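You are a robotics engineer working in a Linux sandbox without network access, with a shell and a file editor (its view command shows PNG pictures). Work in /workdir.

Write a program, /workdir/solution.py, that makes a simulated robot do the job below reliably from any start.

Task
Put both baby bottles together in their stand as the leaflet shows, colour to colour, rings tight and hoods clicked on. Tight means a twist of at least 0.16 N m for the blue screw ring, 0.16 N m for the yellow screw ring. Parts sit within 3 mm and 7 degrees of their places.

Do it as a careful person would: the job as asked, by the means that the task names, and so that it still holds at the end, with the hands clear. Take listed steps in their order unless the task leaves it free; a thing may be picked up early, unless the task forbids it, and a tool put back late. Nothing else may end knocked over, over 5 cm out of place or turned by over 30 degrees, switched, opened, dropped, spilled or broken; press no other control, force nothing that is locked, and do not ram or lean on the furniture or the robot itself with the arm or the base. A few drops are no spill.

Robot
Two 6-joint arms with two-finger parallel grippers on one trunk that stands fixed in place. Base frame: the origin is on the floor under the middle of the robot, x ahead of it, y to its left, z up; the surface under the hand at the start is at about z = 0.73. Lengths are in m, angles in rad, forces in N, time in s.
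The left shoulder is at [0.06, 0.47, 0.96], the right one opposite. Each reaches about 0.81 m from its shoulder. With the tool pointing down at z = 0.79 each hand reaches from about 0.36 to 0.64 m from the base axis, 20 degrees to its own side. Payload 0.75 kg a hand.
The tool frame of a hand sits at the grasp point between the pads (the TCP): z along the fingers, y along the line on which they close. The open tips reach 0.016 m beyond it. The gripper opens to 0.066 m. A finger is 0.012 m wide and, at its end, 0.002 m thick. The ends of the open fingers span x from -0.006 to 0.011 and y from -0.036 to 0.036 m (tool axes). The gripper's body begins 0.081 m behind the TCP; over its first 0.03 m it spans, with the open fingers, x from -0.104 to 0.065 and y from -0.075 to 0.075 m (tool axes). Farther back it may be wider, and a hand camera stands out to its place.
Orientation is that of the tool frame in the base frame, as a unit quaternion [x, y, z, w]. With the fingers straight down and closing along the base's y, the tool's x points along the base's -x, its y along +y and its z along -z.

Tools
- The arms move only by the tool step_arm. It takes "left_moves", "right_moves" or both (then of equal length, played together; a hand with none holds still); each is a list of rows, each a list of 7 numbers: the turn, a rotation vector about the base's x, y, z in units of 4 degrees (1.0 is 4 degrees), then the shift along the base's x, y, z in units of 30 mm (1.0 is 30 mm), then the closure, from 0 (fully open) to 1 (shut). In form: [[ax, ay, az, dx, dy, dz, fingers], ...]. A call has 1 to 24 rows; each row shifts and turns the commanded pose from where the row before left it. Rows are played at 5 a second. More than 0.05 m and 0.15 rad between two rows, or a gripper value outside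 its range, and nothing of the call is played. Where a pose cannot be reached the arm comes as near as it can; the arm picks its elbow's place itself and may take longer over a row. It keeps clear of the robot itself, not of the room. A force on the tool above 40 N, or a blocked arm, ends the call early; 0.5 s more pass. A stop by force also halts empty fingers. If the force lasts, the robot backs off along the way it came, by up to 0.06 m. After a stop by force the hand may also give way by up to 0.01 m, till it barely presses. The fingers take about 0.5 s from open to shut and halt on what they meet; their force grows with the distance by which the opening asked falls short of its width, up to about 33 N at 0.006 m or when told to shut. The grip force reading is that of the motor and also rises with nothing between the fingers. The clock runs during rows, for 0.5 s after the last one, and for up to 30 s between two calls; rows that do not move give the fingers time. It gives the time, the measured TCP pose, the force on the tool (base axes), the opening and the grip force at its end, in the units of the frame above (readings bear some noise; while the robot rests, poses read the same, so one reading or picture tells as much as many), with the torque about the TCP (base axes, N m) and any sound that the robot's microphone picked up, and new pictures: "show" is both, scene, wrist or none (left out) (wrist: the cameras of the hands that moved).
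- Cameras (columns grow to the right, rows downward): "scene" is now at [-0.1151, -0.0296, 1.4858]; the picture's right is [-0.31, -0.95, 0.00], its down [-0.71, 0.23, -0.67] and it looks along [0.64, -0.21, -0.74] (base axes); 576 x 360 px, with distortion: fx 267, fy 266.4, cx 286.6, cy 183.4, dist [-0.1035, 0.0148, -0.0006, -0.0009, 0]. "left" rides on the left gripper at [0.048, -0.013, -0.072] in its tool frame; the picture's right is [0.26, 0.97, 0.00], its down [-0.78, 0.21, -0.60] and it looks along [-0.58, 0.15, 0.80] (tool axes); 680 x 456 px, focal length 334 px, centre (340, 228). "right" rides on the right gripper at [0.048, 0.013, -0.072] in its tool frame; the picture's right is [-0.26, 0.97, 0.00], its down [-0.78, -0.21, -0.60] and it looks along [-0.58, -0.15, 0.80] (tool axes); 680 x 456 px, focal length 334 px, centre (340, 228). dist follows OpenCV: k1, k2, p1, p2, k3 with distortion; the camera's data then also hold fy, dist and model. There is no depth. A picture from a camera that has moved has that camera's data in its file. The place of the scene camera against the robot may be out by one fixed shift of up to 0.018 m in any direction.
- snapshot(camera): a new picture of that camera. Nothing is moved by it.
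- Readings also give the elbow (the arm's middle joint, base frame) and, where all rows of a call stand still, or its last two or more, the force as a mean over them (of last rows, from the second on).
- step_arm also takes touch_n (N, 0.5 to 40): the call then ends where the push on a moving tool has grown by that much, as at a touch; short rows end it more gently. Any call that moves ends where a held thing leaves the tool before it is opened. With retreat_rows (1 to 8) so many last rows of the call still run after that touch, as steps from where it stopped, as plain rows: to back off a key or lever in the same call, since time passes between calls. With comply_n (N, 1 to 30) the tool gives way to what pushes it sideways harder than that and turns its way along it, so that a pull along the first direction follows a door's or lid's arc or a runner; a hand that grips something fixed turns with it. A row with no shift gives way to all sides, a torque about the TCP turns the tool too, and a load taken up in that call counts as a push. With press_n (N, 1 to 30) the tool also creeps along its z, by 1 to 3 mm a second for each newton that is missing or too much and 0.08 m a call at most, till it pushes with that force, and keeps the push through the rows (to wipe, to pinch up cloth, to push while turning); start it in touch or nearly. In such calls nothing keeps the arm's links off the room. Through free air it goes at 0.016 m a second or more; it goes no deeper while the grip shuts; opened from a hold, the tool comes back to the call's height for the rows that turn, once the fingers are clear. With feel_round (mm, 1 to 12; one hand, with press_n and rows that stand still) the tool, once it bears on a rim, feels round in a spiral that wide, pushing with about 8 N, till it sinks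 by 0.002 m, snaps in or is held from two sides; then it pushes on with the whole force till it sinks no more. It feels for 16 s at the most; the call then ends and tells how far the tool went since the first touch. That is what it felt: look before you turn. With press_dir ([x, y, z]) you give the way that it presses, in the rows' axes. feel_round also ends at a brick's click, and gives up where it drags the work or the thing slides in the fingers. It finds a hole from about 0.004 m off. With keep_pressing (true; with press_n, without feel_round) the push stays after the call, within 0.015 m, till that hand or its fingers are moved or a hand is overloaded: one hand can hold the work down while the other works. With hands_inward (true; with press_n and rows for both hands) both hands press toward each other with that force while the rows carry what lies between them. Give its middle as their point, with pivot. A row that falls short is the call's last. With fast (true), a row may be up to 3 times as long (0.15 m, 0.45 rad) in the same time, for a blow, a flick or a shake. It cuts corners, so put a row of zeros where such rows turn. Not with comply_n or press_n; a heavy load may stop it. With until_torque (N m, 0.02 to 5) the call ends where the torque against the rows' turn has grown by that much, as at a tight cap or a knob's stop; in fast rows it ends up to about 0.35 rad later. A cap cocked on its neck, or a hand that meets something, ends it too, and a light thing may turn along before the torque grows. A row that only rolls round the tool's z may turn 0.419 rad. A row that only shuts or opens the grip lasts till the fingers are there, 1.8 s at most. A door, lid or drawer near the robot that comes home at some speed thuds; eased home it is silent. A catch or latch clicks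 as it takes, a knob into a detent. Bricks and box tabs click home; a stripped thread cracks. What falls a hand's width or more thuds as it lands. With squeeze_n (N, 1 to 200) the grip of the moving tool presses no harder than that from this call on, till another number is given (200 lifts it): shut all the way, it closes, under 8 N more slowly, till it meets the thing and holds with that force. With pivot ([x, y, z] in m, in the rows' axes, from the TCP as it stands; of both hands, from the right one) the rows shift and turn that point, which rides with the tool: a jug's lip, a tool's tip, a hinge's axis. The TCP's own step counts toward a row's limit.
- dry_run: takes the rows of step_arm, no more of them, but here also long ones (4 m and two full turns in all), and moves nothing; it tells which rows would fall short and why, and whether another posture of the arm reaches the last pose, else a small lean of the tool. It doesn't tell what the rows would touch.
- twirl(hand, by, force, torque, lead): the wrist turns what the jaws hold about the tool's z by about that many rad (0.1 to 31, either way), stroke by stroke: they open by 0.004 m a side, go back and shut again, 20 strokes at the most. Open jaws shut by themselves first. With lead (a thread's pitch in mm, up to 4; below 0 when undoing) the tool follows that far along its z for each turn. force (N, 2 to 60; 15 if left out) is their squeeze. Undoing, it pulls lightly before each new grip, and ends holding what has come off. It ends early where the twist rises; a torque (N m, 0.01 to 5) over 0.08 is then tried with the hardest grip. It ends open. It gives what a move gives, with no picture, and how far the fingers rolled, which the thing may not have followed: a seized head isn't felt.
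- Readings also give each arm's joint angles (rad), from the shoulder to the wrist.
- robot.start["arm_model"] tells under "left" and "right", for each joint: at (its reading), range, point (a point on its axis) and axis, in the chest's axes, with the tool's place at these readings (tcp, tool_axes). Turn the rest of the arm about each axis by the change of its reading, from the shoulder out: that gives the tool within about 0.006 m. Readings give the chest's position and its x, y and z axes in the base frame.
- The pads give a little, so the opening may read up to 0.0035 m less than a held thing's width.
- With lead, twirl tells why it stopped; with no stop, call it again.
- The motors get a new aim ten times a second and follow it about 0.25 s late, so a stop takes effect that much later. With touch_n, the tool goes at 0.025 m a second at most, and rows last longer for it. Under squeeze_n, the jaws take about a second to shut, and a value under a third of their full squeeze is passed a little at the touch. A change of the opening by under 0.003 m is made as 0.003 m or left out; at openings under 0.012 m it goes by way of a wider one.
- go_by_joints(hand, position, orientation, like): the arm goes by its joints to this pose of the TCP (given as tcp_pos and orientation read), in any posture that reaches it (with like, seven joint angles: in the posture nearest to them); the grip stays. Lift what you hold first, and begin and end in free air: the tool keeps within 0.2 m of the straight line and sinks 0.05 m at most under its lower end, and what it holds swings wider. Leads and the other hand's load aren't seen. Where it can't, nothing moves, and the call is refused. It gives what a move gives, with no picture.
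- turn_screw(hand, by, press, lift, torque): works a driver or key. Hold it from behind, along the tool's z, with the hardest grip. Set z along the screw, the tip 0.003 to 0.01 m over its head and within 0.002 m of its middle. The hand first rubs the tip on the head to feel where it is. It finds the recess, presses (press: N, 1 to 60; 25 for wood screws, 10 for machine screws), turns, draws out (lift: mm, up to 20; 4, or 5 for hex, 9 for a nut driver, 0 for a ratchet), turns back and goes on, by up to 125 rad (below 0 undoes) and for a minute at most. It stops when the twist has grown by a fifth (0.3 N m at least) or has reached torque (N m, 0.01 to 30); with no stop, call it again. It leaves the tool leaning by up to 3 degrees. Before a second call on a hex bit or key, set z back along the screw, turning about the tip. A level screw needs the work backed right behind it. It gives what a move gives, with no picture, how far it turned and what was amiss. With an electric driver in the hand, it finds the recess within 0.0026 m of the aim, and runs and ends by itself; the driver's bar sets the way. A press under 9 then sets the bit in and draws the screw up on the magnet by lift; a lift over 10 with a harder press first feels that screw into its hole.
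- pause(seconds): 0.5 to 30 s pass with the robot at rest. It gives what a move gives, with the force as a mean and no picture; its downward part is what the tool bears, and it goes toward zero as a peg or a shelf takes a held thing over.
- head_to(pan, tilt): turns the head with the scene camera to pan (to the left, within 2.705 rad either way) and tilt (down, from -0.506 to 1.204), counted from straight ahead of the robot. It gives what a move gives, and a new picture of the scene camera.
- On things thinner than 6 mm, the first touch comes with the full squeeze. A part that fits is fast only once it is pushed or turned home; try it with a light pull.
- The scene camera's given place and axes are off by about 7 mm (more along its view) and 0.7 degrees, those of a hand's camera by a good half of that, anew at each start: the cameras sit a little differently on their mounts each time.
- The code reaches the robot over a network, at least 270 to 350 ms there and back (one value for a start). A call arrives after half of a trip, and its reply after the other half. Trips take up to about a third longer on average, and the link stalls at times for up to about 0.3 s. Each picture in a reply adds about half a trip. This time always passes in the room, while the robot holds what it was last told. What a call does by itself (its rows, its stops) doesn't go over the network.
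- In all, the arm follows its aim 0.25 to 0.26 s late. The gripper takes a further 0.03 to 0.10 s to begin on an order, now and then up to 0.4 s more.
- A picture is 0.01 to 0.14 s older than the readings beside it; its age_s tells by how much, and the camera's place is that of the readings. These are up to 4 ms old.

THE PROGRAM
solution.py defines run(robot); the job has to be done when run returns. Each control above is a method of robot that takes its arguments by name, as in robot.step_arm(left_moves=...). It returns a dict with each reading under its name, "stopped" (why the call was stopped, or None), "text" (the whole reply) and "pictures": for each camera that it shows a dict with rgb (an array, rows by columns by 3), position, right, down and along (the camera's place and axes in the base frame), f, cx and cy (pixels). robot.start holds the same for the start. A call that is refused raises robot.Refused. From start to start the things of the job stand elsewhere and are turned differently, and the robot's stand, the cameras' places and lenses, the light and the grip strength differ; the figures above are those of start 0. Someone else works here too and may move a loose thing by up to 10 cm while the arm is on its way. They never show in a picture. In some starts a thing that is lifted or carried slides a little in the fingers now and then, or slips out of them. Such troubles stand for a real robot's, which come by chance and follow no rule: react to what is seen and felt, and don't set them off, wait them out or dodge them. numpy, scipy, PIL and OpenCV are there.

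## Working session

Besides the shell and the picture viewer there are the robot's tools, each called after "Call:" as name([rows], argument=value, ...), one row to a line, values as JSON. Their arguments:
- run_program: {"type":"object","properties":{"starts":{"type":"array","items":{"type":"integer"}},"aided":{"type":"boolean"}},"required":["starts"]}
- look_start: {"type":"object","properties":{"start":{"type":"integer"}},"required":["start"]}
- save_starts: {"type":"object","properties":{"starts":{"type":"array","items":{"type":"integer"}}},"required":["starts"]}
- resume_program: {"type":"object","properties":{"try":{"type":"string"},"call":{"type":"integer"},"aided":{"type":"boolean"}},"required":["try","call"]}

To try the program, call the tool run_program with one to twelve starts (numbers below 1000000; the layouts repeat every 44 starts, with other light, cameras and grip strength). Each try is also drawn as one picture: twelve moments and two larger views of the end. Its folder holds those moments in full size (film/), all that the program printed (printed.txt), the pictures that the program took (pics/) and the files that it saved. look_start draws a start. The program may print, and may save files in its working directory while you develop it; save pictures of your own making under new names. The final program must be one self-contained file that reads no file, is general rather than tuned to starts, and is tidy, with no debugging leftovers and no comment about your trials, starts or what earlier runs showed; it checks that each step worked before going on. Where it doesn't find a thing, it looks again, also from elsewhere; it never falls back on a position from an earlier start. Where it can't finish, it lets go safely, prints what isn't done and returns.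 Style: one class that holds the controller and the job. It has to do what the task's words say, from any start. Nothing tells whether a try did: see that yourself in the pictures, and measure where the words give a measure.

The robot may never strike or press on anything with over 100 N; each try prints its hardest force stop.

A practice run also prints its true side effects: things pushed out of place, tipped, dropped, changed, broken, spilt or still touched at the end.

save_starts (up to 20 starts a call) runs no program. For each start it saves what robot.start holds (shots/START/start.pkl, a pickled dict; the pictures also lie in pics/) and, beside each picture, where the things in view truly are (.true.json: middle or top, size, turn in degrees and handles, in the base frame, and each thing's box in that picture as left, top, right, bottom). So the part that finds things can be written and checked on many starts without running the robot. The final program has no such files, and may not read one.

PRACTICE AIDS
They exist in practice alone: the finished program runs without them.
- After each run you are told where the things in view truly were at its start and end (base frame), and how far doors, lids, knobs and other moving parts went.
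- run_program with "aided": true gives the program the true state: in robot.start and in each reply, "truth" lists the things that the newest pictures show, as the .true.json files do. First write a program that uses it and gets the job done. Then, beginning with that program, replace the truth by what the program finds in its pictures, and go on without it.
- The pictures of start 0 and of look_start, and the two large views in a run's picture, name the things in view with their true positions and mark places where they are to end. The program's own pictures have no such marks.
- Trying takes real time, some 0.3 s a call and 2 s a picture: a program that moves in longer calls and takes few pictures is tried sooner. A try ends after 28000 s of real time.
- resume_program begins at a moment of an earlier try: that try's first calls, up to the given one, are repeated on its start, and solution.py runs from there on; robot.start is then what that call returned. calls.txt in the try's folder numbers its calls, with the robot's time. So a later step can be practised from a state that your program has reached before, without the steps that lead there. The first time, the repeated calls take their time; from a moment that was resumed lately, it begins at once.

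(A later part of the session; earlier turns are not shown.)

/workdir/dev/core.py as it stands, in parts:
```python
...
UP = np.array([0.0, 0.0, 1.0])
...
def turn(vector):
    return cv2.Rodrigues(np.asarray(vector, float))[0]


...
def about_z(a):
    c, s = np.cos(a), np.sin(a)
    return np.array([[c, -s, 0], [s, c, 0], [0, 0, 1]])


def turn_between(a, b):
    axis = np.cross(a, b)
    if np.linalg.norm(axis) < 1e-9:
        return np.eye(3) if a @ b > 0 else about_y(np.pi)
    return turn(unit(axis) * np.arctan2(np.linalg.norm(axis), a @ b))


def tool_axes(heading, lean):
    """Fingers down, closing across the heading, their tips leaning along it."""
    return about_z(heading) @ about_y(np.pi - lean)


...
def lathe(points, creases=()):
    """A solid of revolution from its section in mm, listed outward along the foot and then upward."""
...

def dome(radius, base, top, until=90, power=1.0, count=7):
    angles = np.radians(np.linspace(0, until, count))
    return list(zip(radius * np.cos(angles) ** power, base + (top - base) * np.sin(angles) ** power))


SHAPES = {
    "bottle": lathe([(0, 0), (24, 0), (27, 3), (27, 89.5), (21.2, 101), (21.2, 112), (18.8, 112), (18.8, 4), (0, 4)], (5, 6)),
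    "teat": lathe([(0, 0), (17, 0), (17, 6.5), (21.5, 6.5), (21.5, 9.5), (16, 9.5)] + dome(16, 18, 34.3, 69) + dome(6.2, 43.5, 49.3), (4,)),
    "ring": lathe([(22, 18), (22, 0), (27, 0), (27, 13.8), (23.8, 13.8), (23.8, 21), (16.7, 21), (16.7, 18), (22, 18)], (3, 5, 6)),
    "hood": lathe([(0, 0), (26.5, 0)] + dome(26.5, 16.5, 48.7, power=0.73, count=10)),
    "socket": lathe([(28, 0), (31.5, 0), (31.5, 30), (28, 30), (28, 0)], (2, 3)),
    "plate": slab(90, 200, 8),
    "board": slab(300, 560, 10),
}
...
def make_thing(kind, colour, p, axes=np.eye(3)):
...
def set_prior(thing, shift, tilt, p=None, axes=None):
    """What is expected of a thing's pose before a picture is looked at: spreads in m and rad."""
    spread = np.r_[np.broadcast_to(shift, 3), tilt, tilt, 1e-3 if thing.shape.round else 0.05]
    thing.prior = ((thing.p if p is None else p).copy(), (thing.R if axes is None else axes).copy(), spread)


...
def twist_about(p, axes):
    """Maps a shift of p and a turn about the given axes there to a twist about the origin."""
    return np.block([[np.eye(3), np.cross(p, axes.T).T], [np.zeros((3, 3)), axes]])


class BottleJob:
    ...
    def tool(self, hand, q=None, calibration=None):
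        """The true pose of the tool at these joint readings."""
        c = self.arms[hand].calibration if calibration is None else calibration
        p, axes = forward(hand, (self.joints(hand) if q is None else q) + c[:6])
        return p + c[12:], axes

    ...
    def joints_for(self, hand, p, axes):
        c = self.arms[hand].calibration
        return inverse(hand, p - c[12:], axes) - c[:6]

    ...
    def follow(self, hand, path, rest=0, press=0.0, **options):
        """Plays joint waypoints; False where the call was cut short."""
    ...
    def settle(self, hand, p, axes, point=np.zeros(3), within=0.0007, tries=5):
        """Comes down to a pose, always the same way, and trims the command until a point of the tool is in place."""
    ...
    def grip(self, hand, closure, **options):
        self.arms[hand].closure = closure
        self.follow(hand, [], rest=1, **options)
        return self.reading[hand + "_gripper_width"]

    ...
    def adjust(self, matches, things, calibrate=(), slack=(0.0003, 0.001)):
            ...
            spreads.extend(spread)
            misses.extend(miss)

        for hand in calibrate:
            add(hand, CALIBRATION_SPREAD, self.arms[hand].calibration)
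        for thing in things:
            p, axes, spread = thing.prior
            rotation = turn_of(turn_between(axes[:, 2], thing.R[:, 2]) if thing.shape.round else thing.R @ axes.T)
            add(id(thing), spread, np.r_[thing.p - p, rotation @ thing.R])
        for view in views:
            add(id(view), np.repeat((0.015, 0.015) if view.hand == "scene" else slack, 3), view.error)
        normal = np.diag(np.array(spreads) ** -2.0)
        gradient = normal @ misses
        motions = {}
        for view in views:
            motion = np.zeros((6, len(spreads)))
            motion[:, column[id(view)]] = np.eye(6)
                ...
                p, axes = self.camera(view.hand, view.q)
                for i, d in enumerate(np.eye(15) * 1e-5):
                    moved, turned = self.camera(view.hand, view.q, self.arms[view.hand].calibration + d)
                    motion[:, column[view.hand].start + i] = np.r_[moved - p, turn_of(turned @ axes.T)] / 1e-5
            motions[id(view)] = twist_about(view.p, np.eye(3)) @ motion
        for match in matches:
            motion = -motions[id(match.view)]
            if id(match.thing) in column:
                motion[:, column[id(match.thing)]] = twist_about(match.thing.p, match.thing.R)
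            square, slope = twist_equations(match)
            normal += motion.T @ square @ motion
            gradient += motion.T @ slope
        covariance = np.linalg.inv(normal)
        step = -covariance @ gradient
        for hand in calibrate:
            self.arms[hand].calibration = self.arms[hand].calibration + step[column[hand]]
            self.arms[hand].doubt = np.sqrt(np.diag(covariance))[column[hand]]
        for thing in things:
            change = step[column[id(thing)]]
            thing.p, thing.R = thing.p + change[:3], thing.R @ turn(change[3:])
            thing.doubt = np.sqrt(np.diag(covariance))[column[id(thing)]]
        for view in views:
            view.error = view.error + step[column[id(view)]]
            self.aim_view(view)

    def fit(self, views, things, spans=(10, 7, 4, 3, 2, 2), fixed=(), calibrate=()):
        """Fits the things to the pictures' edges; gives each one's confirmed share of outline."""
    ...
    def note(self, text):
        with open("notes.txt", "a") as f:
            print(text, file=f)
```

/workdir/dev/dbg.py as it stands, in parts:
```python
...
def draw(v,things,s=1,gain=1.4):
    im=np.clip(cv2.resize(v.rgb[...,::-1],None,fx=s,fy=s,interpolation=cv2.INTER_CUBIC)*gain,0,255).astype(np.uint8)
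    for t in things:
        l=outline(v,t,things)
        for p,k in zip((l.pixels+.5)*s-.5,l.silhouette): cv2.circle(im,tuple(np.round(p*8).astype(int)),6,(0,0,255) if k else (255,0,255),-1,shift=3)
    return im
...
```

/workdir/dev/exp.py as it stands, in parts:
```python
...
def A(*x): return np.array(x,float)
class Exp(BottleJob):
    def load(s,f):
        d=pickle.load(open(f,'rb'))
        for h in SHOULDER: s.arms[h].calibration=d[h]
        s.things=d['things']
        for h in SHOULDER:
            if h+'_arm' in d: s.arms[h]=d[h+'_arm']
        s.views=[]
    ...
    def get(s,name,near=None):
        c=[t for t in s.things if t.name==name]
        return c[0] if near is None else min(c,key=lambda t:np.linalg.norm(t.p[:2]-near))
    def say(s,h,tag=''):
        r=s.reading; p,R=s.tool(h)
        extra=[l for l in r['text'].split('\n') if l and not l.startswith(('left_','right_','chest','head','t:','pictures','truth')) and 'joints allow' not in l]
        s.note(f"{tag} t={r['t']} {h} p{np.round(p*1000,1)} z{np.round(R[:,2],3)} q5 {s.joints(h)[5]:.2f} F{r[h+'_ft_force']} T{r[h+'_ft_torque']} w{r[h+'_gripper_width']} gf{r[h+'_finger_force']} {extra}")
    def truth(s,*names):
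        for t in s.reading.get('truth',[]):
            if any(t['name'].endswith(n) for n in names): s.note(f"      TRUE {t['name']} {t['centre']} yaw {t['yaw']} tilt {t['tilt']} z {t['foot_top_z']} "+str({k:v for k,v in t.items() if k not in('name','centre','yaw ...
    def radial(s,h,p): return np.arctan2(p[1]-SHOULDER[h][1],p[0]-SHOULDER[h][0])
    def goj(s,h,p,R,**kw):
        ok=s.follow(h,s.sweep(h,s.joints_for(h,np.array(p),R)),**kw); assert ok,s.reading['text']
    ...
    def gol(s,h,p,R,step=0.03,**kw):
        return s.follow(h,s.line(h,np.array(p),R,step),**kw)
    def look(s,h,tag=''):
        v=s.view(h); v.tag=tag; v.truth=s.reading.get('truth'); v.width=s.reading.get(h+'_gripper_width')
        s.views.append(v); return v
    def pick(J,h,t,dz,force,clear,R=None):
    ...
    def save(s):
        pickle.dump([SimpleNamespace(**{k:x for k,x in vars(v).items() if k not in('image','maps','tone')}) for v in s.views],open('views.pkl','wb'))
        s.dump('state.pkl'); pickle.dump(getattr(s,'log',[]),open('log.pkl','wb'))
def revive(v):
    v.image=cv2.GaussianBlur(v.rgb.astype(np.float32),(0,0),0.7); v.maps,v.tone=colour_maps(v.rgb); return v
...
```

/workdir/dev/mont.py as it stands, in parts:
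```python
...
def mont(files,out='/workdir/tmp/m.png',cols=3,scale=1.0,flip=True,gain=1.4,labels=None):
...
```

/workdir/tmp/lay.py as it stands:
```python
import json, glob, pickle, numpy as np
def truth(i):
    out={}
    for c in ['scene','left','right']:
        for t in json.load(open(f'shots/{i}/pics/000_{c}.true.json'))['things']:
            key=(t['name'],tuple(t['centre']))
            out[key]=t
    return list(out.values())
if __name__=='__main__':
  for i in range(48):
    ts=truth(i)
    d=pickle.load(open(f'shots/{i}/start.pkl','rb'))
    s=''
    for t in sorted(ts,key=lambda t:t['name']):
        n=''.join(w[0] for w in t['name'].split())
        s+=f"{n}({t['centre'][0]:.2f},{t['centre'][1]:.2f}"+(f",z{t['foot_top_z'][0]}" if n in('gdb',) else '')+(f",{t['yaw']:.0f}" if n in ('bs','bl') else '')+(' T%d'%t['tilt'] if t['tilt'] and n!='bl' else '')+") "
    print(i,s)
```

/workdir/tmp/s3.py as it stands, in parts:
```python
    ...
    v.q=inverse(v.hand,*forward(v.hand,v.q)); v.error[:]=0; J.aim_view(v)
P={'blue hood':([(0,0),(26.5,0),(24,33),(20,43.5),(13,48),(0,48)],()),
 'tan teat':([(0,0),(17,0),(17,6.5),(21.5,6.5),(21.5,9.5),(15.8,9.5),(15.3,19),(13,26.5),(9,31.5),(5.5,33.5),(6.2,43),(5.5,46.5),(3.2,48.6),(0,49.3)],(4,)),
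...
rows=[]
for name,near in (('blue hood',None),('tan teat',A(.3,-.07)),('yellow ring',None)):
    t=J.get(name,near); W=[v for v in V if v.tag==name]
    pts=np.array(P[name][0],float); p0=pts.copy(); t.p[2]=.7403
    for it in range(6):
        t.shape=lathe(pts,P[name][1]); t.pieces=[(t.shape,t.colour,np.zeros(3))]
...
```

View /workdir/tmp/a.png

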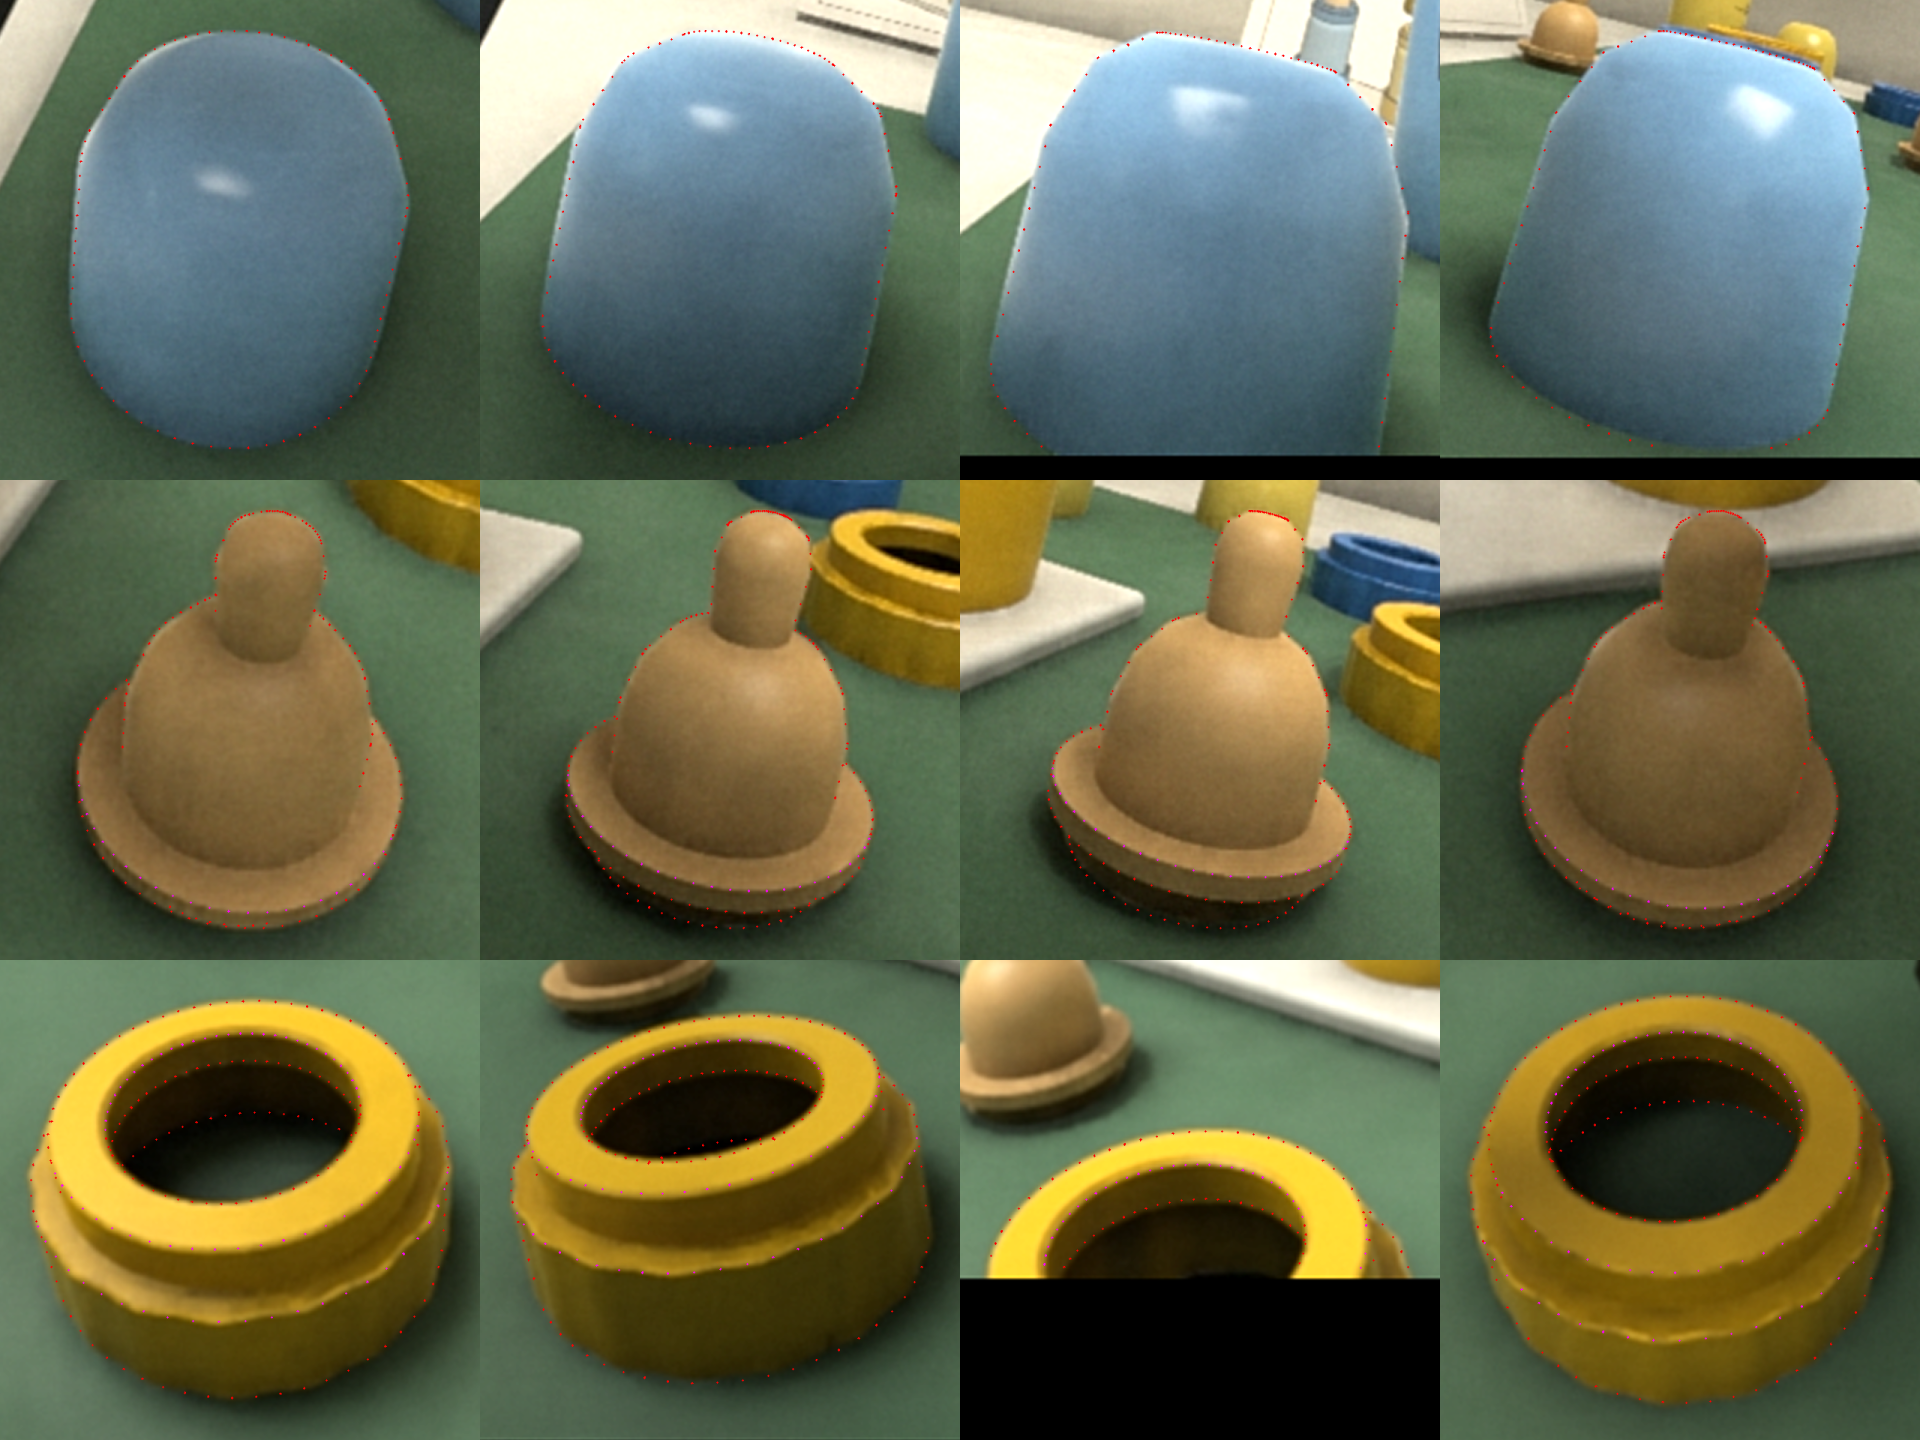

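```bash
cd /workdir; sed -i "s/\[(0,0),(26.5,0),(24,33),(20,43.5),(13,48),(0,48)\]/[(0,0),(26.5,0),(26.4,30.5),(21.7,42.4),(13.4,47.8),(0,48)]/; s/for name,near in (('blue hood',None),('tan teat',A(.3,-.07)),('yellow ring',None)):/for name,near in (('blue hood',None),):/; s/range(6)/range(10)/" tmp/s3.py; python3 tmp/s3.py
```

```text
blue hood [0.91] 0.415 [375.  168.7 739.8]
blue hood [0.92] 0.396 [375.  168.7 739.9]
blue hood [0.95] 0.382 [375.  168.7 740. ]
blue hood [0.96] 0.373 [375.  168.7 740. ]
blue hood [0.96] 0.369 [375.  168.7 740.1]
blue hood [0.97] 0.364 [375.  168.7 740.1]
blue hood [0.97] 0.359 [375.  168.7 740.1]
blue hood [0.97] 0.349 [375.  168.7 740.2]
blue hood [0.98] 0.344 [375.  168.7 740.2]
blue hood [0.98] 0.341 [375.  168.7 740.2]
[(-0.0, 0.0), (26.7, 0.0), (26.1, 29.9), (21.0, 42.3), (13.5, 47.5), (-0.0, 48.0)]
[[ 0.5 -0.2 -0.  -0.4 -0.9  0. ]
 [ 0.1 -0.4  0.1 -0.4 -0.2 -0.4]
 [-0.2 -0.1  0.4 -0.1 -0.5 -0.2]
 [-0.3 -0.   0.  -0.  -0.  -0. ]
 [-0.3  0.4 -0.2  0.2  0.2 -0.4]
 [ 0.   0.3 -0.1  0.4 -0.   0.1]
 [ 0.1  0.1 -0.   0.1 -0.2  0.1]]
```

```bash
cd /workdir; python3 - <<'E'
import re
s=open('dev/core.py').read()
a=s.index('def dome('); b=s.index('    "socket":')
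s=s[:a]+'''SHAPES = {
    "bottle": lathe([(0, 0), (24, 0), (27, 3), (27, 89.5), (21.2, 101), (21.2, 112), (18.8, 112), (18.8, 4), (0, 4)], (5, 6)),
    "teat": lathe([(0, 0), (17, 0), (17, 6.4), (21.4, 6.4), (21.4, 9.5), (15.8, 9.5), (15.8, 20), (14.1, 26.2), (10.4, 31),
                   (5.5, 33.5), (6.4, 43.5), (5.4, 47.1), (2.9, 49.1), (0, 49.5)], (4,)),
    "ring": lathe([(22.5, 15.3), (22.5, 0), (27.1, 0), (27.1, 14), (23.6, 14), (23.6, 21), (16.5, 21), (16.5, 15.3),
                   (22.5, 15.3)], (3, 5, 6)),
    "hood": lathe([(0, 0), (26.6, 0), (26.1, 30), (21, 42.3), (13.5, 47.5), (0, 48)]),
'''+s[b:]
s=s.replace('''    spread = np.r_[np.broadcast_to(shift, 3), tilt, tilt, 1e-3 if thing.shape.round else 0.05]''','''    spread = np.r_[np.broadcast_to(shift, 3), np.broadcast_to(tilt, 2), 1e-3 if thing.shape.round else 0.05]''')
s=s.replace("np.r_[thing.p - p, rotation @ thing.R]","np.r_[(thing.p - p) @ thing.R, rotation @ thing.R]")
s=s.replace("twist_about(match.thing.p, match.thing.R)","twist_about(match.thing.p, match.thing.R)")
s=s.replace("return np.block([[np.eye(3), np.cross(p, axes.T).T], [np.zeros((3, 3)), axes]])","return np.block([[axes, np.cross(p, axes.T).T], [np.zeros((3, 3)), axes]])")
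s=s.replace("thing.p, thing.R = thing.p + change[:3], thing.R @ turn(change[3:])","thing.p, thing.R = thing.p + thing.R @ change[:3], thing.R @ turn(change[3:])")
open('dev/core.py','w').write(s)
E
cat > solution.py <<'E'
import sys; sys.path.insert(0,'/workdir/dev')
from exp import *
def run(robot):
    J=Exp(robot); J.load('/workdir/runs/028_start13/state.pkl')
    try: go(J)
    finally: J.save()
def go(J):
    h='right'; p,R=J.tool(h)
    c=A(.393,-.126,.748); hd=J.radial(h,c); R=tool_axes(hd,0)
    b=make_thing('bottle','yellow',c); b.pieces+=[(SHAPES['teat'],'tan',UP*.106),(SHAPES['ring'],'yellow',UP*.1)]
    t=make_thing('hood','yellow',J.get('yellow hood').p,about_z(hd))
    J.things=[b,t]
    J.gol(h,p+UP*.07,J.tool(h)[1]); J.gol(h,c+UP*.19,R); v=J.look(h,'tight')
    def top(): return b.p+b.R[:,2]*.114
    set_prior(b,[.003,.003,.0005],.02); J.note(f'{J.fit([v],[b],spans=(16,10,7,4,3,2,2))} {np.round(top()*1000,1)} {np.round(b.R[:,2],3)} {np.round(b.doubt*1000,1)}'); J.truth('yellow screw ring')
    J.gol('left',J.tool('left')[0]+UP*.0,J.tool('left')[1])
    rel=J.pick(h,t,0.024,15,0.93)
    def both(tag,rel,target=True):
        v=J.look(h,tag); p,Rt=J.tool(h,v.q); t.p,t.R=p+Rt@rel[0],Rt@rel[1]
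        set_prior(t,[.003,.0004,.003],[.01,.08]); set_prior(b,[.001,.001,.0005],.02)
        q=J.fit([v],[t,b] if target else [t],spans=(16,10,7,4,3,2,2)); new=(Rt.T@(t.p-p),Rt.T@t.R)
        J.note(f'{tag} {np.round(q,2)} rel {np.round(new[0]*1000,1)} axis {np.round(new[1][:,2],3)} doubt {np.round(t.doubt*1000,1)} hood {np.round(t.p*1000,1)} top {np.round(top()*1000,1)} {np.round(b.R[:,2],3)}'); J.truth('yellow bottle hood','yellow screw ring')
        v.things=pickle.loads(pickle.dumps(J.things)); return new
    J.note(f'rel {np.round(rel[0]*1000,1)} {np.round(rel[1],2)}')
    rel=both('lifted',rel,False)
    gap=.05
    def pose(g):
        Rt=turn_between(R@rel[1][:,2],UP)@R; return top()+UP*g-Rt@rel[0],Rt
    J.goj(h,*pose(gap+.025)); rel=both('high',rel)
    J.settle(h,*pose(gap),rel[0]); rel=both('over',rel)
    J.gol(h,*pose(.03),.004); rel=both('near',rel)
    J.settle(h,*pose(.012),rel[0],within=.0004); rel=both('close',rel); J.look('left','close')
    for d in np.arange(.010,-0.031,-0.003):
        J.follow(h,[J.joints_for(h,*pose(d+.0015)),J.joints_for(h,*pose(d))]); J.say(h,f'lower {d:.3f} {(J.tool(h)[0][2]-pose(0)[0][2])*1000:.1f}')
        if J.reading[h+'_ft_force'][2]>25 or 'click' in J.reading['text']: break
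    both('seated',rel); J.look('left','seated')
    J.gol(h,*J.tool(h),.005); J.grip(h,0); J.gol(h,*pose(.07),.015); J.look(h,'done'); J.look('left','done'); J.truth('yellow bottle hood','yellow screw ring')
E
```

```text
(no output)
```

Call:
resume_program(try="028_start13", call=270, aided=true)

```text
start 13: the program ran to its end; ended at 615 s after 48 calls; force stops 0; side effects: none; picture: runs/030_start13/film.png
truly, at the start (base frame, m): blue baby bottle middle [0.5, 0.098, 0.796], turned 70.0 degrees; bottle teat middle [0.304, -0.075, 0.764], turned 80.0 degrees; yellow baby bottle middle [0.455, -0.256, 0.796], turned -105.0 degrees; bottle teat middle [0.495, -0.089, 0.764], turned -43.0 degrees; blue screw ring middle [0.308, -0.265, 0.75], turned 42.0 degrees; blue bottle hood middle [0.38, 0.167, 0.764], turned 90.0 degrees; yellow screw ring middle [0.274, -0.168, 0.75], turned 61.0 degrees; yellow bottle hood middle [0.386, -0.344, 0.764], turned -92.0 degrees; bottle stand middle [0.4, -0.065, 0.759], turned -90.0 degrees; green draining board middle [0.37, -0.065, 0.735], turned -90.0 degrees
truly, at the end (base frame, m): blue baby bottle middle [0.5, 0.097, 0.796], turned 70.0 degrees; yellow baby bottle middle [0.398, -0.127, 0.804], turned 98.0 degrees; bottle teat middle [0.495, -0.09, 0.764], turned -43.0 degrees; blue screw ring middle [0.307, -0.265, 0.75], turned 42.0 degrees; blue bottle hood middle [0.38, 0.166, 0.764], turned 90.0 degrees; yellow screw ring middle [0.398, -0.127, 0.859], turned 98.0 degrees; yellow bottle hood middle [0.398, -0.127, 0.887], turned -68.0 degrees; bottle stand middle [0.398, -0.072, 0.759], turned -91.0 degrees; green draining board middle [0.37, -0.066, 0.735], turned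 -90.0 degrees; bottle leaflet middle [0.701, -0.047, 0.863], turned -100.0 degrees
```

```bash
cd /workdir; cat $(ls -d runs/* | tail -1)/notes.txt | cut -c1-260
```

```text
[np.float64(0.6656626506024096)] [ 391.8 -126.8  863.1] [ 0.018 -0.004  1.   ] [0.5 0.5 0.3 2.6 2.4 1. ]
      TRUE yellow screw ring [0.397, -0.128, 0.859] yaw 99.0 tilt 0 z [0.849, 0.87] {}
above t=536.1 right p[ 385.2 -340.9  822. ] z[ 0.01  -0.001 -1.   ] q5 0.00 F[0.2, 0.4, 2.1] T[-0.04, 0.03, 0.1] w0.0659 gf0.1 []
fit [np.float64(0.6956521739130435)] [-0.7 -1.2  0. ]
   settle 0 miss [-2.4 -3.7 -7.8] 0.012
   settle 1 miss [-0.3  0.5 -1.5] 0.012
down t=547.9 right p[ 379.5 -344.   763.2] z[-0.001 -0.002 -1.   ] q5 -0.00 F[-3.2, -1.0, 2.7] T[-0.05, 0.02, -0.01] w0.0659 gf0.1 []
grip t=551.2 right p[ 380.4 -343.9  762.2] z[ 0.003 -0.001 -1.   ] q5 -0.00 F[-0.5, 0.4, 1.2] T[-0.05, 0.11, -0.05] w0.05 gf12.4 []
lift t=555.6 right p[ 373.2 -346.3  944.6] z[-0.018 -0.008 -1.   ] q5 -0.01 F[0.2, 1.6, -2.1] T[0.03, 0.0, 0.02] w0.0497 gf15.5 []
rel [-2.3  0.7 21.9] [[-0.92  0.4  -0.  ]
 [ 0.4   0.92 -0.  ]
 [-0.   -0.   -1.  ]]
lifted [0.2] rel [-3.4  1.  22.3] axis [-0.012  0.001 -1.   ] doubt [ 0.5  0.3  0.4  8.6 20.4  1. ] hood [ 375.6 -344.4  922.7] top [ 391.8 -126.8  863.1] [ 0.018 -0.004  1.   ]
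      TRUE yellow screw ring [0.397, -0.128, 0.859] yaw 99.0 tilt 0 z [0.849, 0.87] {}
      TRUE yellow bottle hood [0.381, -0.347, 0.946] yaw -92.0 tilt 1 z [0.922, 0.97] {}
high [0.32 0.76] rel [-3.3  0.3 24.3] axis [ 0.016 -0.017 -1.   ] doubt [ 0.3  0.3  0.4  8.7 13.7  1. ] hood [ 387.2 -133.4  932.4] top [ 390.6 -126.6  863.1] [ 0.018 -0.005  1.   ]
      TRUE yellow screw ring [0.397, -0.128, 0.859] yaw 99.0 tilt 0 z [0.849, 0.87] {}
      TRUE yellow bottle hood [0.393, -0.136, 0.958] yaw -68.0 tilt 0 z [0.934, 0.982] {}
   settle 0 miss [3.1 0.5 0. ] 0.003
   settle 1 miss [-0.1 -0.1 -0.4] 0.004
over [0.43 0.77] rel [-3.6 -0.1 25.2] axis [ 0.009 -0.023 -1.   ] doubt [ 0.3  0.3  0.4  8.5 12.9  1. ] hood [ 391.2 -126.6  912.2] top [ 390.7 -126.6  863. ] [ 0.02  -0.007  1.   ]
      TRUE yellow screw ring [0.397, -0.128, 0.859] yaw 99.0 tilt 0 z [0.849, 0.87] {}
      TRUE yellow bottle hood [0.396, -0.129, 0.939] yaw -68.0 tilt 1 z [0.915, 0.963] {}
near [0.52 0.68] rel [-2.6 -0.4 22.6] axis [-0.018 -0.005 -1.   ] doubt [ 0.3  0.3  0.3  7.8 11.3  1. ] hood [ 391.7 -129.5  894.6] top [ 391.  -126.8  863. ] [ 0.02  -0.007  1.   ]
      TRUE yellow screw ring [0.397, -0.128, 0.859] yaw 99.0 tilt 0 z [0.849, 0.87] {}
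      TRUE yellow bottle hood [0.396, -0.131, 0.919] yaw -68.0 tilt 1 z [0.894, 0.944] {}
   settle 0 miss [-0.5 -0.4  0.4] 0.007
   settle 1 miss [1.2 0.6 0. ] 0.005
   settle 2 miss [ 0.   0.4 -0.5] 0.008
close [0.55 0.7 ] rel [-2.6 -0.3 22.5] axis [-0.01  -0.003 -1.   ] doubt [ 0.3  0.3  0.3  7.2 10.4  1. ] hood [ 390.9 -127.3  875.5] top [ 391.9 -126.7  863.1] [ 0.028 -0.001  1.   ]
      TRUE yellow screw ring [0.397, -0.128, 0.859] yaw 99.0 tilt 0 z [0.849, 0.87] {}
      TRUE yellow bottle hood [0.395, -0.129, 0.9] yaw -68.0 tilt 2 z [0.875, 0.924] {}
lower 0.010 9.2 t=588.0 right p[ 388.5 -129.5  894.8] z[ 0.019  0.004 -1.   ] q5 0.01 F[-1.8, -1.4, 1.5] T[-0.01, 0.01, -0.07] w0.0526 gf17.4 []
lower 0.007 6.9 t=589.3 right p[ 389.3 -128.6  892.5] z[ 0.02   0.007 -1.   ] q5 0.01 F[-1.5, 0.2, 1.8] T[-0.04, 0.05, -0.07] w0.0526 gf17.7 []
lower 0.004 4.2 t=590.6 right p[ 389.5 -128.6  889.8] z[ 0.022  0.008 -1.   ] q5 0.01 F[0.5, 0.3, 1.5] T[-0.03, 0.06, -0.1] w0.0526 gf17.9 []
lower 0.001 0.8 t=591.8 right p[ 389.6 -129.   886.4] z[ 0.02   0.009 -1.   ] q5 0.01 F[0.6, 2.4, 3.9] T[-0.04, 0.07, -0.07] w0.0526 gf17.4 []
lower -0.002 0.4 t=593.1 right p[ 390.  -128.7  886. ] z[ 0.023  0.01  -1.   ] q5 0.01 F[-0.7, 1.4, 4.6] T[-0.07, 0.13, -0.03] w0.0526 gf17.0 []
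lower -0.005 -0.3 t=594.4 right p[ 389.7 -128.6  885.3] z[ 0.023  0.01  -1.   ] q5 0.01 F[-2.7, -2.1, 6.8] T[0.03, 0.03, -0.08] w0.0526 gf16.4 []
lower -0.008 -0.5 t=595.7 right p[ 390.  -128.2  885.1] z[ 0.024  0.013 -1.   ] q5 0.01 F[-1.5, -0.5, 9.7] T[-0.07, 0.15, -0.05] w0.0526 gf17.3 []
lower -0.011 -0.5 t=597.0 right p[ 391.8 -127.   885.1] z[ 0.028  0.019 -0.999] q5 0.00 F[-1.6, -1.4, 13.2] T[-0.13, 0.16, -0.07] w0.0526 gf17.4 []
lower -0.014 -1.8 t=598.8 right p[ 392.5 -126.5  883.8] z[ 0.035  0.024 -0.999] q5 0.00 F[-1.5, -1.1, 13.4] T[-0.07, 0.09, -0.09] w0.0526 gf15.9 []
lower -0.017 -2.3 t=600.1 right p[ 392.8 -126.4  883.3] z[ 0.035  0.024 -0.999] q5 0.00 F[-1.1, -0.7, 15.9] T[-0.16, 0.16, -0.11] w0.0526 gf15.3 []
lower -0.020 -6.2 t=601.3 right p[ 392.7 -126.1  879.4] z[ 0.035  0.024 -0.999] q5 0.00 F[-2.2, -1.4, 16.3] T[-0.2, 0.14, -0.13] w0.0526 gf15.9 ['heard: snap']
lower -0.023 -6.2 t=602.6 right p[ 393.1 -125.7  879.4] z[ 0.036  0.026 -0.999] q5 0.00 F[-3.5, -1.3, 19.6] T[-0.21, 0.21, -0.06] w0.0526 gf15.8 []
lower -0.026 -8.4 t=603.9 right p[ 393.3 -125.5  877.2] z[ 0.039  0.032 -0.999] q5 0.00 F[-2.4, -1.2, 19.7] T[-0.13, 0.33, -0.06] w0.0526 gf16.4 []
lower -0.029 -8.6 t=605.1 right p[ 393.5 -125.2  877. ] z[ 0.041  0.032 -0.999] q5 0.00 F[-3.4, -2.4, 24.3] T[-0.22, 0.34, -0.04] w0.0526 gf16.4 []
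seated [0.28 0.31] rel [-1.3 -1.  15.9] axis [-0.061  0.02  -0.998] doubt [ 0.3  0.3  0.3  7.7 11.7  1. ] hood [ 395.9 -124.4  861.2] top [ 390.8 -127.6  863.1] [ 0.028 -0.006  1.   ]
      TRUE yellow screw ring [0.399, -0.126, 0.858] yaw 99.0 tilt 1 z [0.847, 0.869] {}
      TRUE yellow bottle hood [0.399, -0.125, 0.886] yaw -67.0 tilt 1 z [0.862, 0.91] {}
      TRUE yellow screw ring [0.398, -0.127, 0.859] yaw 98.0 tilt 0 z [0.849, 0.87] {}
      TRUE yellow bottle hood [0.398, -0.127, 0.887] yaw -68.0 tilt 0 z [0.863, 0.91] {}
```

```bash
cd /workdir; cat > tmp/s4.py <<'E'
import sys; sys.path.insert(0,'dev')
from exp import *; from dbg import draw; from mont import mont
V=[revive(v) for v in pickle.load(open(f'runs/{sys.argv[1]}/views.pkl','rb')) if hasattr(v,'things')]
V=eval('V['+sys.argv[2]+']')
mont([draw(v,v.things,1,1.0) for v in V],cols=2 if len(V)<5 else 3,scale=1.0 if len(V)>4 else 1.3,labels=[v.tag for v in V])
E
python3 tmp/s4.py 030_start13 :
```

```text
(no output)
```

View /workdir/tmp/m.png

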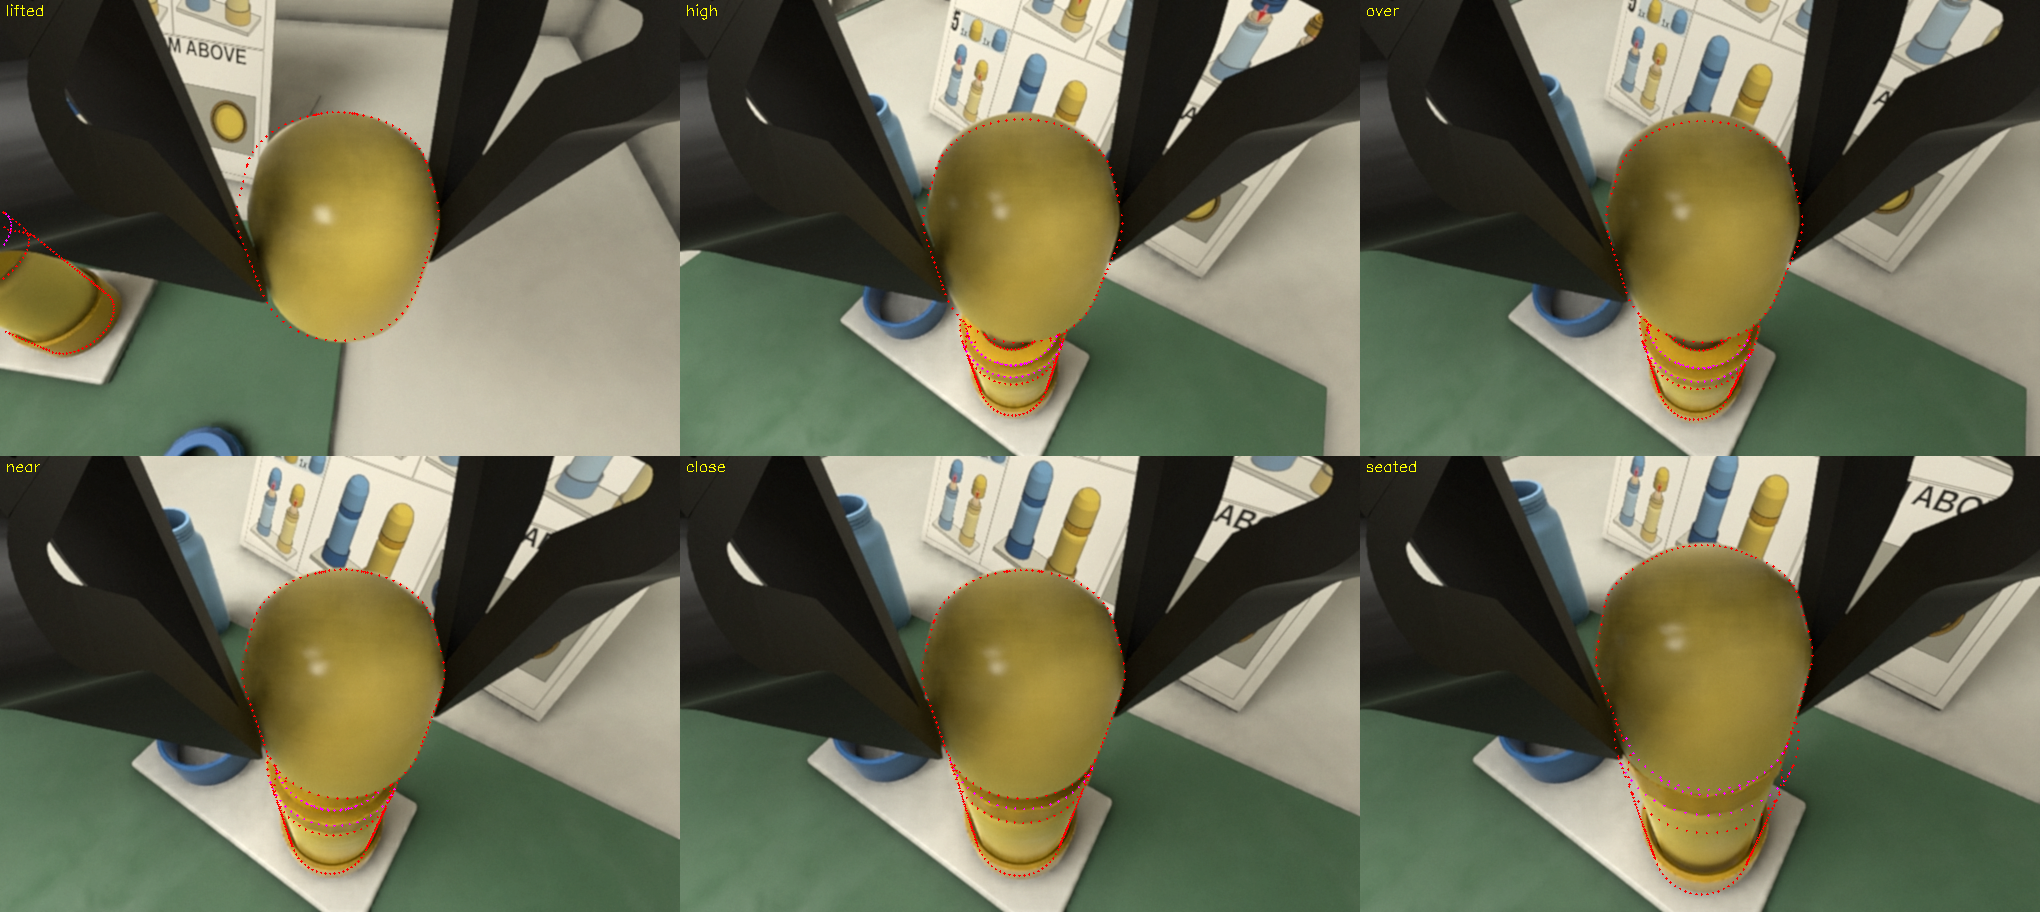

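```bash
cd /workdir; df -h . | tail -1; cat runs/012_start13/solution.py | head -60; grep -v settle runs/019_start13/notes.txt | sed -n 22,48p | cut -c1-220; python3 - <<'E'
import sys; sys.path.insert(0,'tmp')
from lay import *
for i in range(44):
    T=truth(i); L=[t for t in T if 'leaflet' in t['name']]; S=[t for t in T if 'stand' in t['name']]
    P=[t for t in T if not any(k in t['name'] for k in('leaflet','stand','board'))]
    if not L or not S: print(i,'?',len(P)); continue
    L=L[0];S=S[0]; a=np.radians(L['yaw']+90); n=np.array([np.cos(a),np.sin(a)])
    d=min((np.array(L['centre'][:2])-t['centre'][:2])@n for t in P)
    print(i,len(P),S['centre'][:2],L['centre'][:2],L['yaw']+90,L['size'],'min dist %.3f'%d,'maxx-stand %.3f'%max(t['centre'][0]-S['centre'][0] for t in P), 'minsep %.3f'%min(np.hypot(*(np.array(a['centre'][:2])-b['centre'][:2])) for a in P for b in P if a is not b))
E
```

```text
/dev/vda        252G  2.4G   79G   3% /
import sys; sys.path.insert(0,'/workdir/dev')
from base import *
def run(robot):
    a=Arm(robot)
    rng=np.random.default_rng(1)
    park={'left':[0.30,0.40,1.05],'right':[0.30,-0.45,1.05]}
    for h in SH: a.goj(h,park[h],pose_R(h,park[h],0))
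    r=a.rec(robot.head_to(pan=-0.1,tilt=0.85))
    T=robot.start['truth']
    st=[t for t in T if t['name']=='bottle stand'][0]['centre']
    for h in ('right','left'):
        sg=1 if h=='left' else -1
        n=0
        while n<10:
            lean=rng.choice([0,0,10,20,30]); roll=rng.choice([0,0,0,-45,45,-90,90])
            z=rng.uniform(0.90,0.97)
            tgt=np.array([st[0],st[1]+sg*0.05,0.76])+[rng.uniform(-.07,.07),rng.uniform(-.1,.1),0]
            R=pose_R(h,tgt,lean,roll=roll)
            c=R.apply([-0.45,0,0.89])
            cam=tgt+c*(z+0.07-0.76)/c[2]
            p=cam-R.apply([0.048,0,-0.072]); p[2]=z
            R=pose_R(h,p,lean,roll=roll)
            q=ik(h,p,R.as_matrix())
            if reach(h,p,R)>0.585 or q[4]<0.4 or p[0]>0.55 or q[1]<-0.25: continue
            a.goj(h,p,R,show='wrist',still=2,tag=f'{lean} {roll}'); n+=1
        a.goj(h,park[h],pose_R(h,park[h],0))
    p=[0.39,0.04,0.95]
    a.goj('left',p,pose_R('left',p,0))
    pr=[0.31,-0.16,0.95]
    a.goj('right',pr,pose_R('right',pr,40),show='both')
    for roll in (0,45,90,135,180-20,-45,-90):
        a.goj('left',p,pose_R('left',p,0,roll=roll),still=3)
        a.rec(robot.snapshot(camera='right'),'grip')
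    a.save()
      TRUE yellow baby bottle [0.402, -0.12, 0.804] yaw -87.0 tilt 0 z [0.748, 0.86] {}
open t=58.9 right p[ 395.6 -120.7  818.1] z[ 0.005 -0.005 -1.   ] q5 0.01 F[1.4, 0.6, 2.5] T[-0.04, 0.05, -0.07] w0.0659 gf0.0 []
      TRUE blue baby bottle [0.5, 0.098, 0.796] yaw 70.0 tilt 0 z [0.74, 0.852] {}
      TRUE yellow baby bottle [0.402, -0.12, 0.804] yaw -88.0 tilt 0 z [0.748, 0.86] {}
      TRUE bottle stand [0.401, -0.065, 0.759] yaw -90.0 tilt 0 z [0.74, 0.778] {}
above t=67.2 right p[301.4 -73.7 818.9] z[ 0.004 -0.001 -1.   ] q5 0.00 F[0.7, 0.3, 2.5] T[-0.1, 0.01, 0.11] w0.0659 gf0.0 []
fit [np.float64(0.8450704225352113)] [ 0.2 -0.1 -0.2]
down t=79.3 right p[300.5 -74.3 760.6] z[ 0.004 -0.005 -1.   ] q5 0.01 F[-0.5, 0.3, 0.7] T[-0.03, 0.02, -0.01] w0.0659 gf0.0 []
grip t=83.9 right p[299.7 -75.  758.4] z[ 0.002 -0.009 -1.   ] q5 0.01 F[-0.2, 1.0, 3.3] T[-0.11, 0.03, -0.08] w0.0378 gf4.1 []
lift t=87.8 right p[296.6 -80.2 892.1] z[-0.01  -0.027 -1.   ] q5 0.00 F[-0.3, -0.7, -3.5] T[0.06, -0.07, 0.06] w0.0374 gf4.4 []
held [np.float64(0.5041322314049587)] [-1.5  0.9 17.7] -> [-2.1  0.7 20.7] axis [ 0.001 -0.    -1.   ] -> [-0.017 -0.029 -0.999] doubt [ 0.4  0.3  0.5  9.3 10.2  1. ]
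over t=101.7 right p[ 394.9 -119.7  882.7] z[ 0.005 -0.003 -1.   ] q5 0.01 F[0.4, 0.2, 2.7] T[-0.04, 0.03, -0.08] w0.0374 gf4.4 []
      TRUE bottle teat [0.4, -0.121, 0.887] yaw 67.0 tilt 0 z [0.863, 0.912] {}
      TRUE bottle teat [0.495, -0.089, 0.764] yaw -43.0 tilt 0 z [0.74, 0.789] {}
lower 0.008 7.8 t=105.6 right p[ 395.3 -119.6  878.2] z[ 0.005 -0.003 -1.   ] q5 0.01 F[-0.2, 0.7, 2.3] T[-0.08, 0.07, -0.05] w0.0378 gf3.5 []
lower 0.004 5.1 t=106.9 right p[ 395.  -120.2  875.5] z[ 0.006 -0.001 -1.   ] q5 0.01 F[0.3, 1.1, 2.6] T[-0.05, 0.05, -0.02] w0.0378 gf4.5 []
lower 0.000 5.0 t=108.2 right p[ 395.7 -119.2  875.3] z[ 0.011  0.003 -1.   ] q5 0.01 F[0.4, 0.4, 9.9] T[0.0, 0.18, -0.07] w0.0378 gf4.2 []
      TRUE bottle teat [0.401, -0.12, 0.88] yaw 67.0 tilt 0 z [0.856, 0.905] {}
      TRUE bottle teat [0.495, -0.089, 0.764] yaw -43.0 tilt 0 z [0.74, 0.789] {}
open t=112.1 right p[ 394.8 -120.3  870.6] z[ 0.003 -0.003 -1.   ] q5 0.00 F[-0.2, 0.5, 2.9] T[-0.01, 0.0, -0.03] w0.0659 gf0.1 []
      TRUE bottle teat [0.401, -0.12, 0.878] yaw 67.0 tilt 0 z [0.854, 0.903] {}
      TRUE bottle teat [0.495, -0.089, 0.764] yaw -43.0 tilt 0 z [0.74, 0.789] {}
      TRUE bottle stand [0.401, -0.065, 0.759] yaw -90.0 tilt 0 z [0.74, 0.778] {}
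above t=120.8 right p[ 273.5 -166.9  792.6] z[ 0.008 -0.002 -1.   ] q5 0.02 F[0.4, 0.5, 2.4] T[-0.08, 0.03, -0.01] w0.0659 gf0.0 []
fit [np.float64(0.7122302158273381)] [-0.  -0.   0.4]
down t=135.3 right p[ 269.2 -167.1  757.8] z[ 0.011 -0.005 -1.   ] q5 0.03 F[-0.4, 0.8, 1.8] T[-0.04, 0.0, -0.04] w0.0659 gf0.1 []
grip t=138.3 right p[ 269.2 -167.5  757.5] z[ 0.009 -0.004 -1.   ] q5 0.02 F[0.6, 0.5, 4.1] T[0.02, 0.16, -0.02] w0.0536 gf12.6 []
0 ? 8
1 8 [0.45, -0.015] [0.743, 0.06] -11.0 [0.42, 0.193, 0.265] min dist 0.148 maxx-stand 0.104 minsep 0.081
2 8 [0.45, -0.015] [0.712, 0.096] -1.0 [0.42, 0.193, 0.265] min dist 0.156 maxx-stand 0.104 minsep 0.099
3 8 [0.45, -0.015] [0.714, 0.059] 8.0 [0.42, 0.193, 0.265] min dist 0.270 maxx-stand 0.029 minsep 0.087
4 8 [0.45, -0.015] [0.725, 0.033] 2.0 [0.42, 0.193, 0.265] min dist 0.183 maxx-stand 0.097 minsep 0.086
5 ? 8
6 8 [0.4, -0.065] [0.69, -0.029] -2.0 [0.42, 0.193, 0.265] min dist 0.187 maxx-stand 0.101 minsep 0.087
7 ? 8
8 ? 8
9 ? 8
10 ? 8
11 ? 8
12 8 [0.45, -0.165] [0.716, -0.179] -3.0 [0.42, 0.193, 0.265] min dist 0.144 maxx-stand 0.114 minsep 0.078
13 ? 8
14 8 [0.45, -0.015] [0.73, -0.068] 2.0 [0.42, 0.193, 0.265] min dist 0.163 maxx-stand 0.112 minsep 0.096
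15 8 [0.4, -0.115] [0.679, -0.12] 7.0 [0.42, 0.193, 0.265] min dist 0.167 maxx-stand 0.099 minsep 0.076
16 ? 8
17 ? 8
18 ? 8
19 8 [0.45, -0.015] [0.723, -0.021] 5.0 [0.42, 0.193, 0.265] min dist 0.152 maxx-stand 0.114 minsep 0.080
20 8 [0.4, -0.065] [0.702, -0.048] -1.0 [0.42, 0.193, 0.265] min dist 0.197 maxx-stand 0.106 minsep 0.091
21 ? 8
22 ? 8
23 8 [0.4, -0.115] [0.682, -0.027] -3.0 [0.42, 0.193, 0.265] min dist 0.169 maxx-stand 0.103 minsep 0.081
24 ? 8
25 ? 8
26 8 [0.45, -0.015] [0.696, -0.037] -1.0 [0.42, 0.193, 0.265] min dist 0.145 maxx-stand 0.099 minsep 0.091
27 8 [0.45, -0.015] [0.724, -0.035] -2.0 [0.42, 0.193, 0.265] min dist 0.178 maxx-stand 0.099 minsep 0.106
28 ? 8
29 ? 8
30 8 [0.4, -0.065] [0.693, -0.13] -10.0 [0.42, 0.193, 0.265] min dist 0.204 maxx-stand 0.105 minsep 0.081
31 8 [0.45, -0.015] [0.716, 0.002] 3.0 [0.42, 0.193, 0.265] min dist 0.150 maxx-stand 0.108 minsep 0.083
32 8 [0.45, -0.015] [0.708, -0.132] -3.0 [0.42, 0.193, 0.265] min dist 0.170 maxx-stand 0.094 minsep 0.076
33 ? 8
34 8 [0.45, -0.165] [0.723, -0.246] -1.0 [0.42, 0.193, 0.265] min dist 0.162 maxx-stand 0.111 minsep 0.110
35 ? 8
36 ? 8
37 8 [0.45, -0.015] [0.736, -0.038] 1.0 [0.42, 0.193, 0.265] min dist 0.169 maxx-stand 0.116 minsep 0.079
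38 ? 8
39 ? 8
40 8 [0.45, -0.015] [0.731, 0.085] 1.0 [0.42, 0.193, 0.265] min dist 0.184 maxx-stand 0.096 minsep 0.080
41 8 [0.45, -0.115] [0.74, -0.187] 7.0 [0.42, 0.193, 0.265] min dist 0.120 maxx-stand 0.165 minsep 0.105
42 8 [0.4, -0.015] [0.695, 0.057] -5.0 [0.42, 0.193, 0.265] min dist 0.177 maxx-stand 0.113 minsep 0.077
43 8 [0.45, -0.015] [0.74, -0.045] 12.0 [0.42, 0.193, 0.265] min dist 0.191 maxx-stand 0.099 minsep 0.084
```

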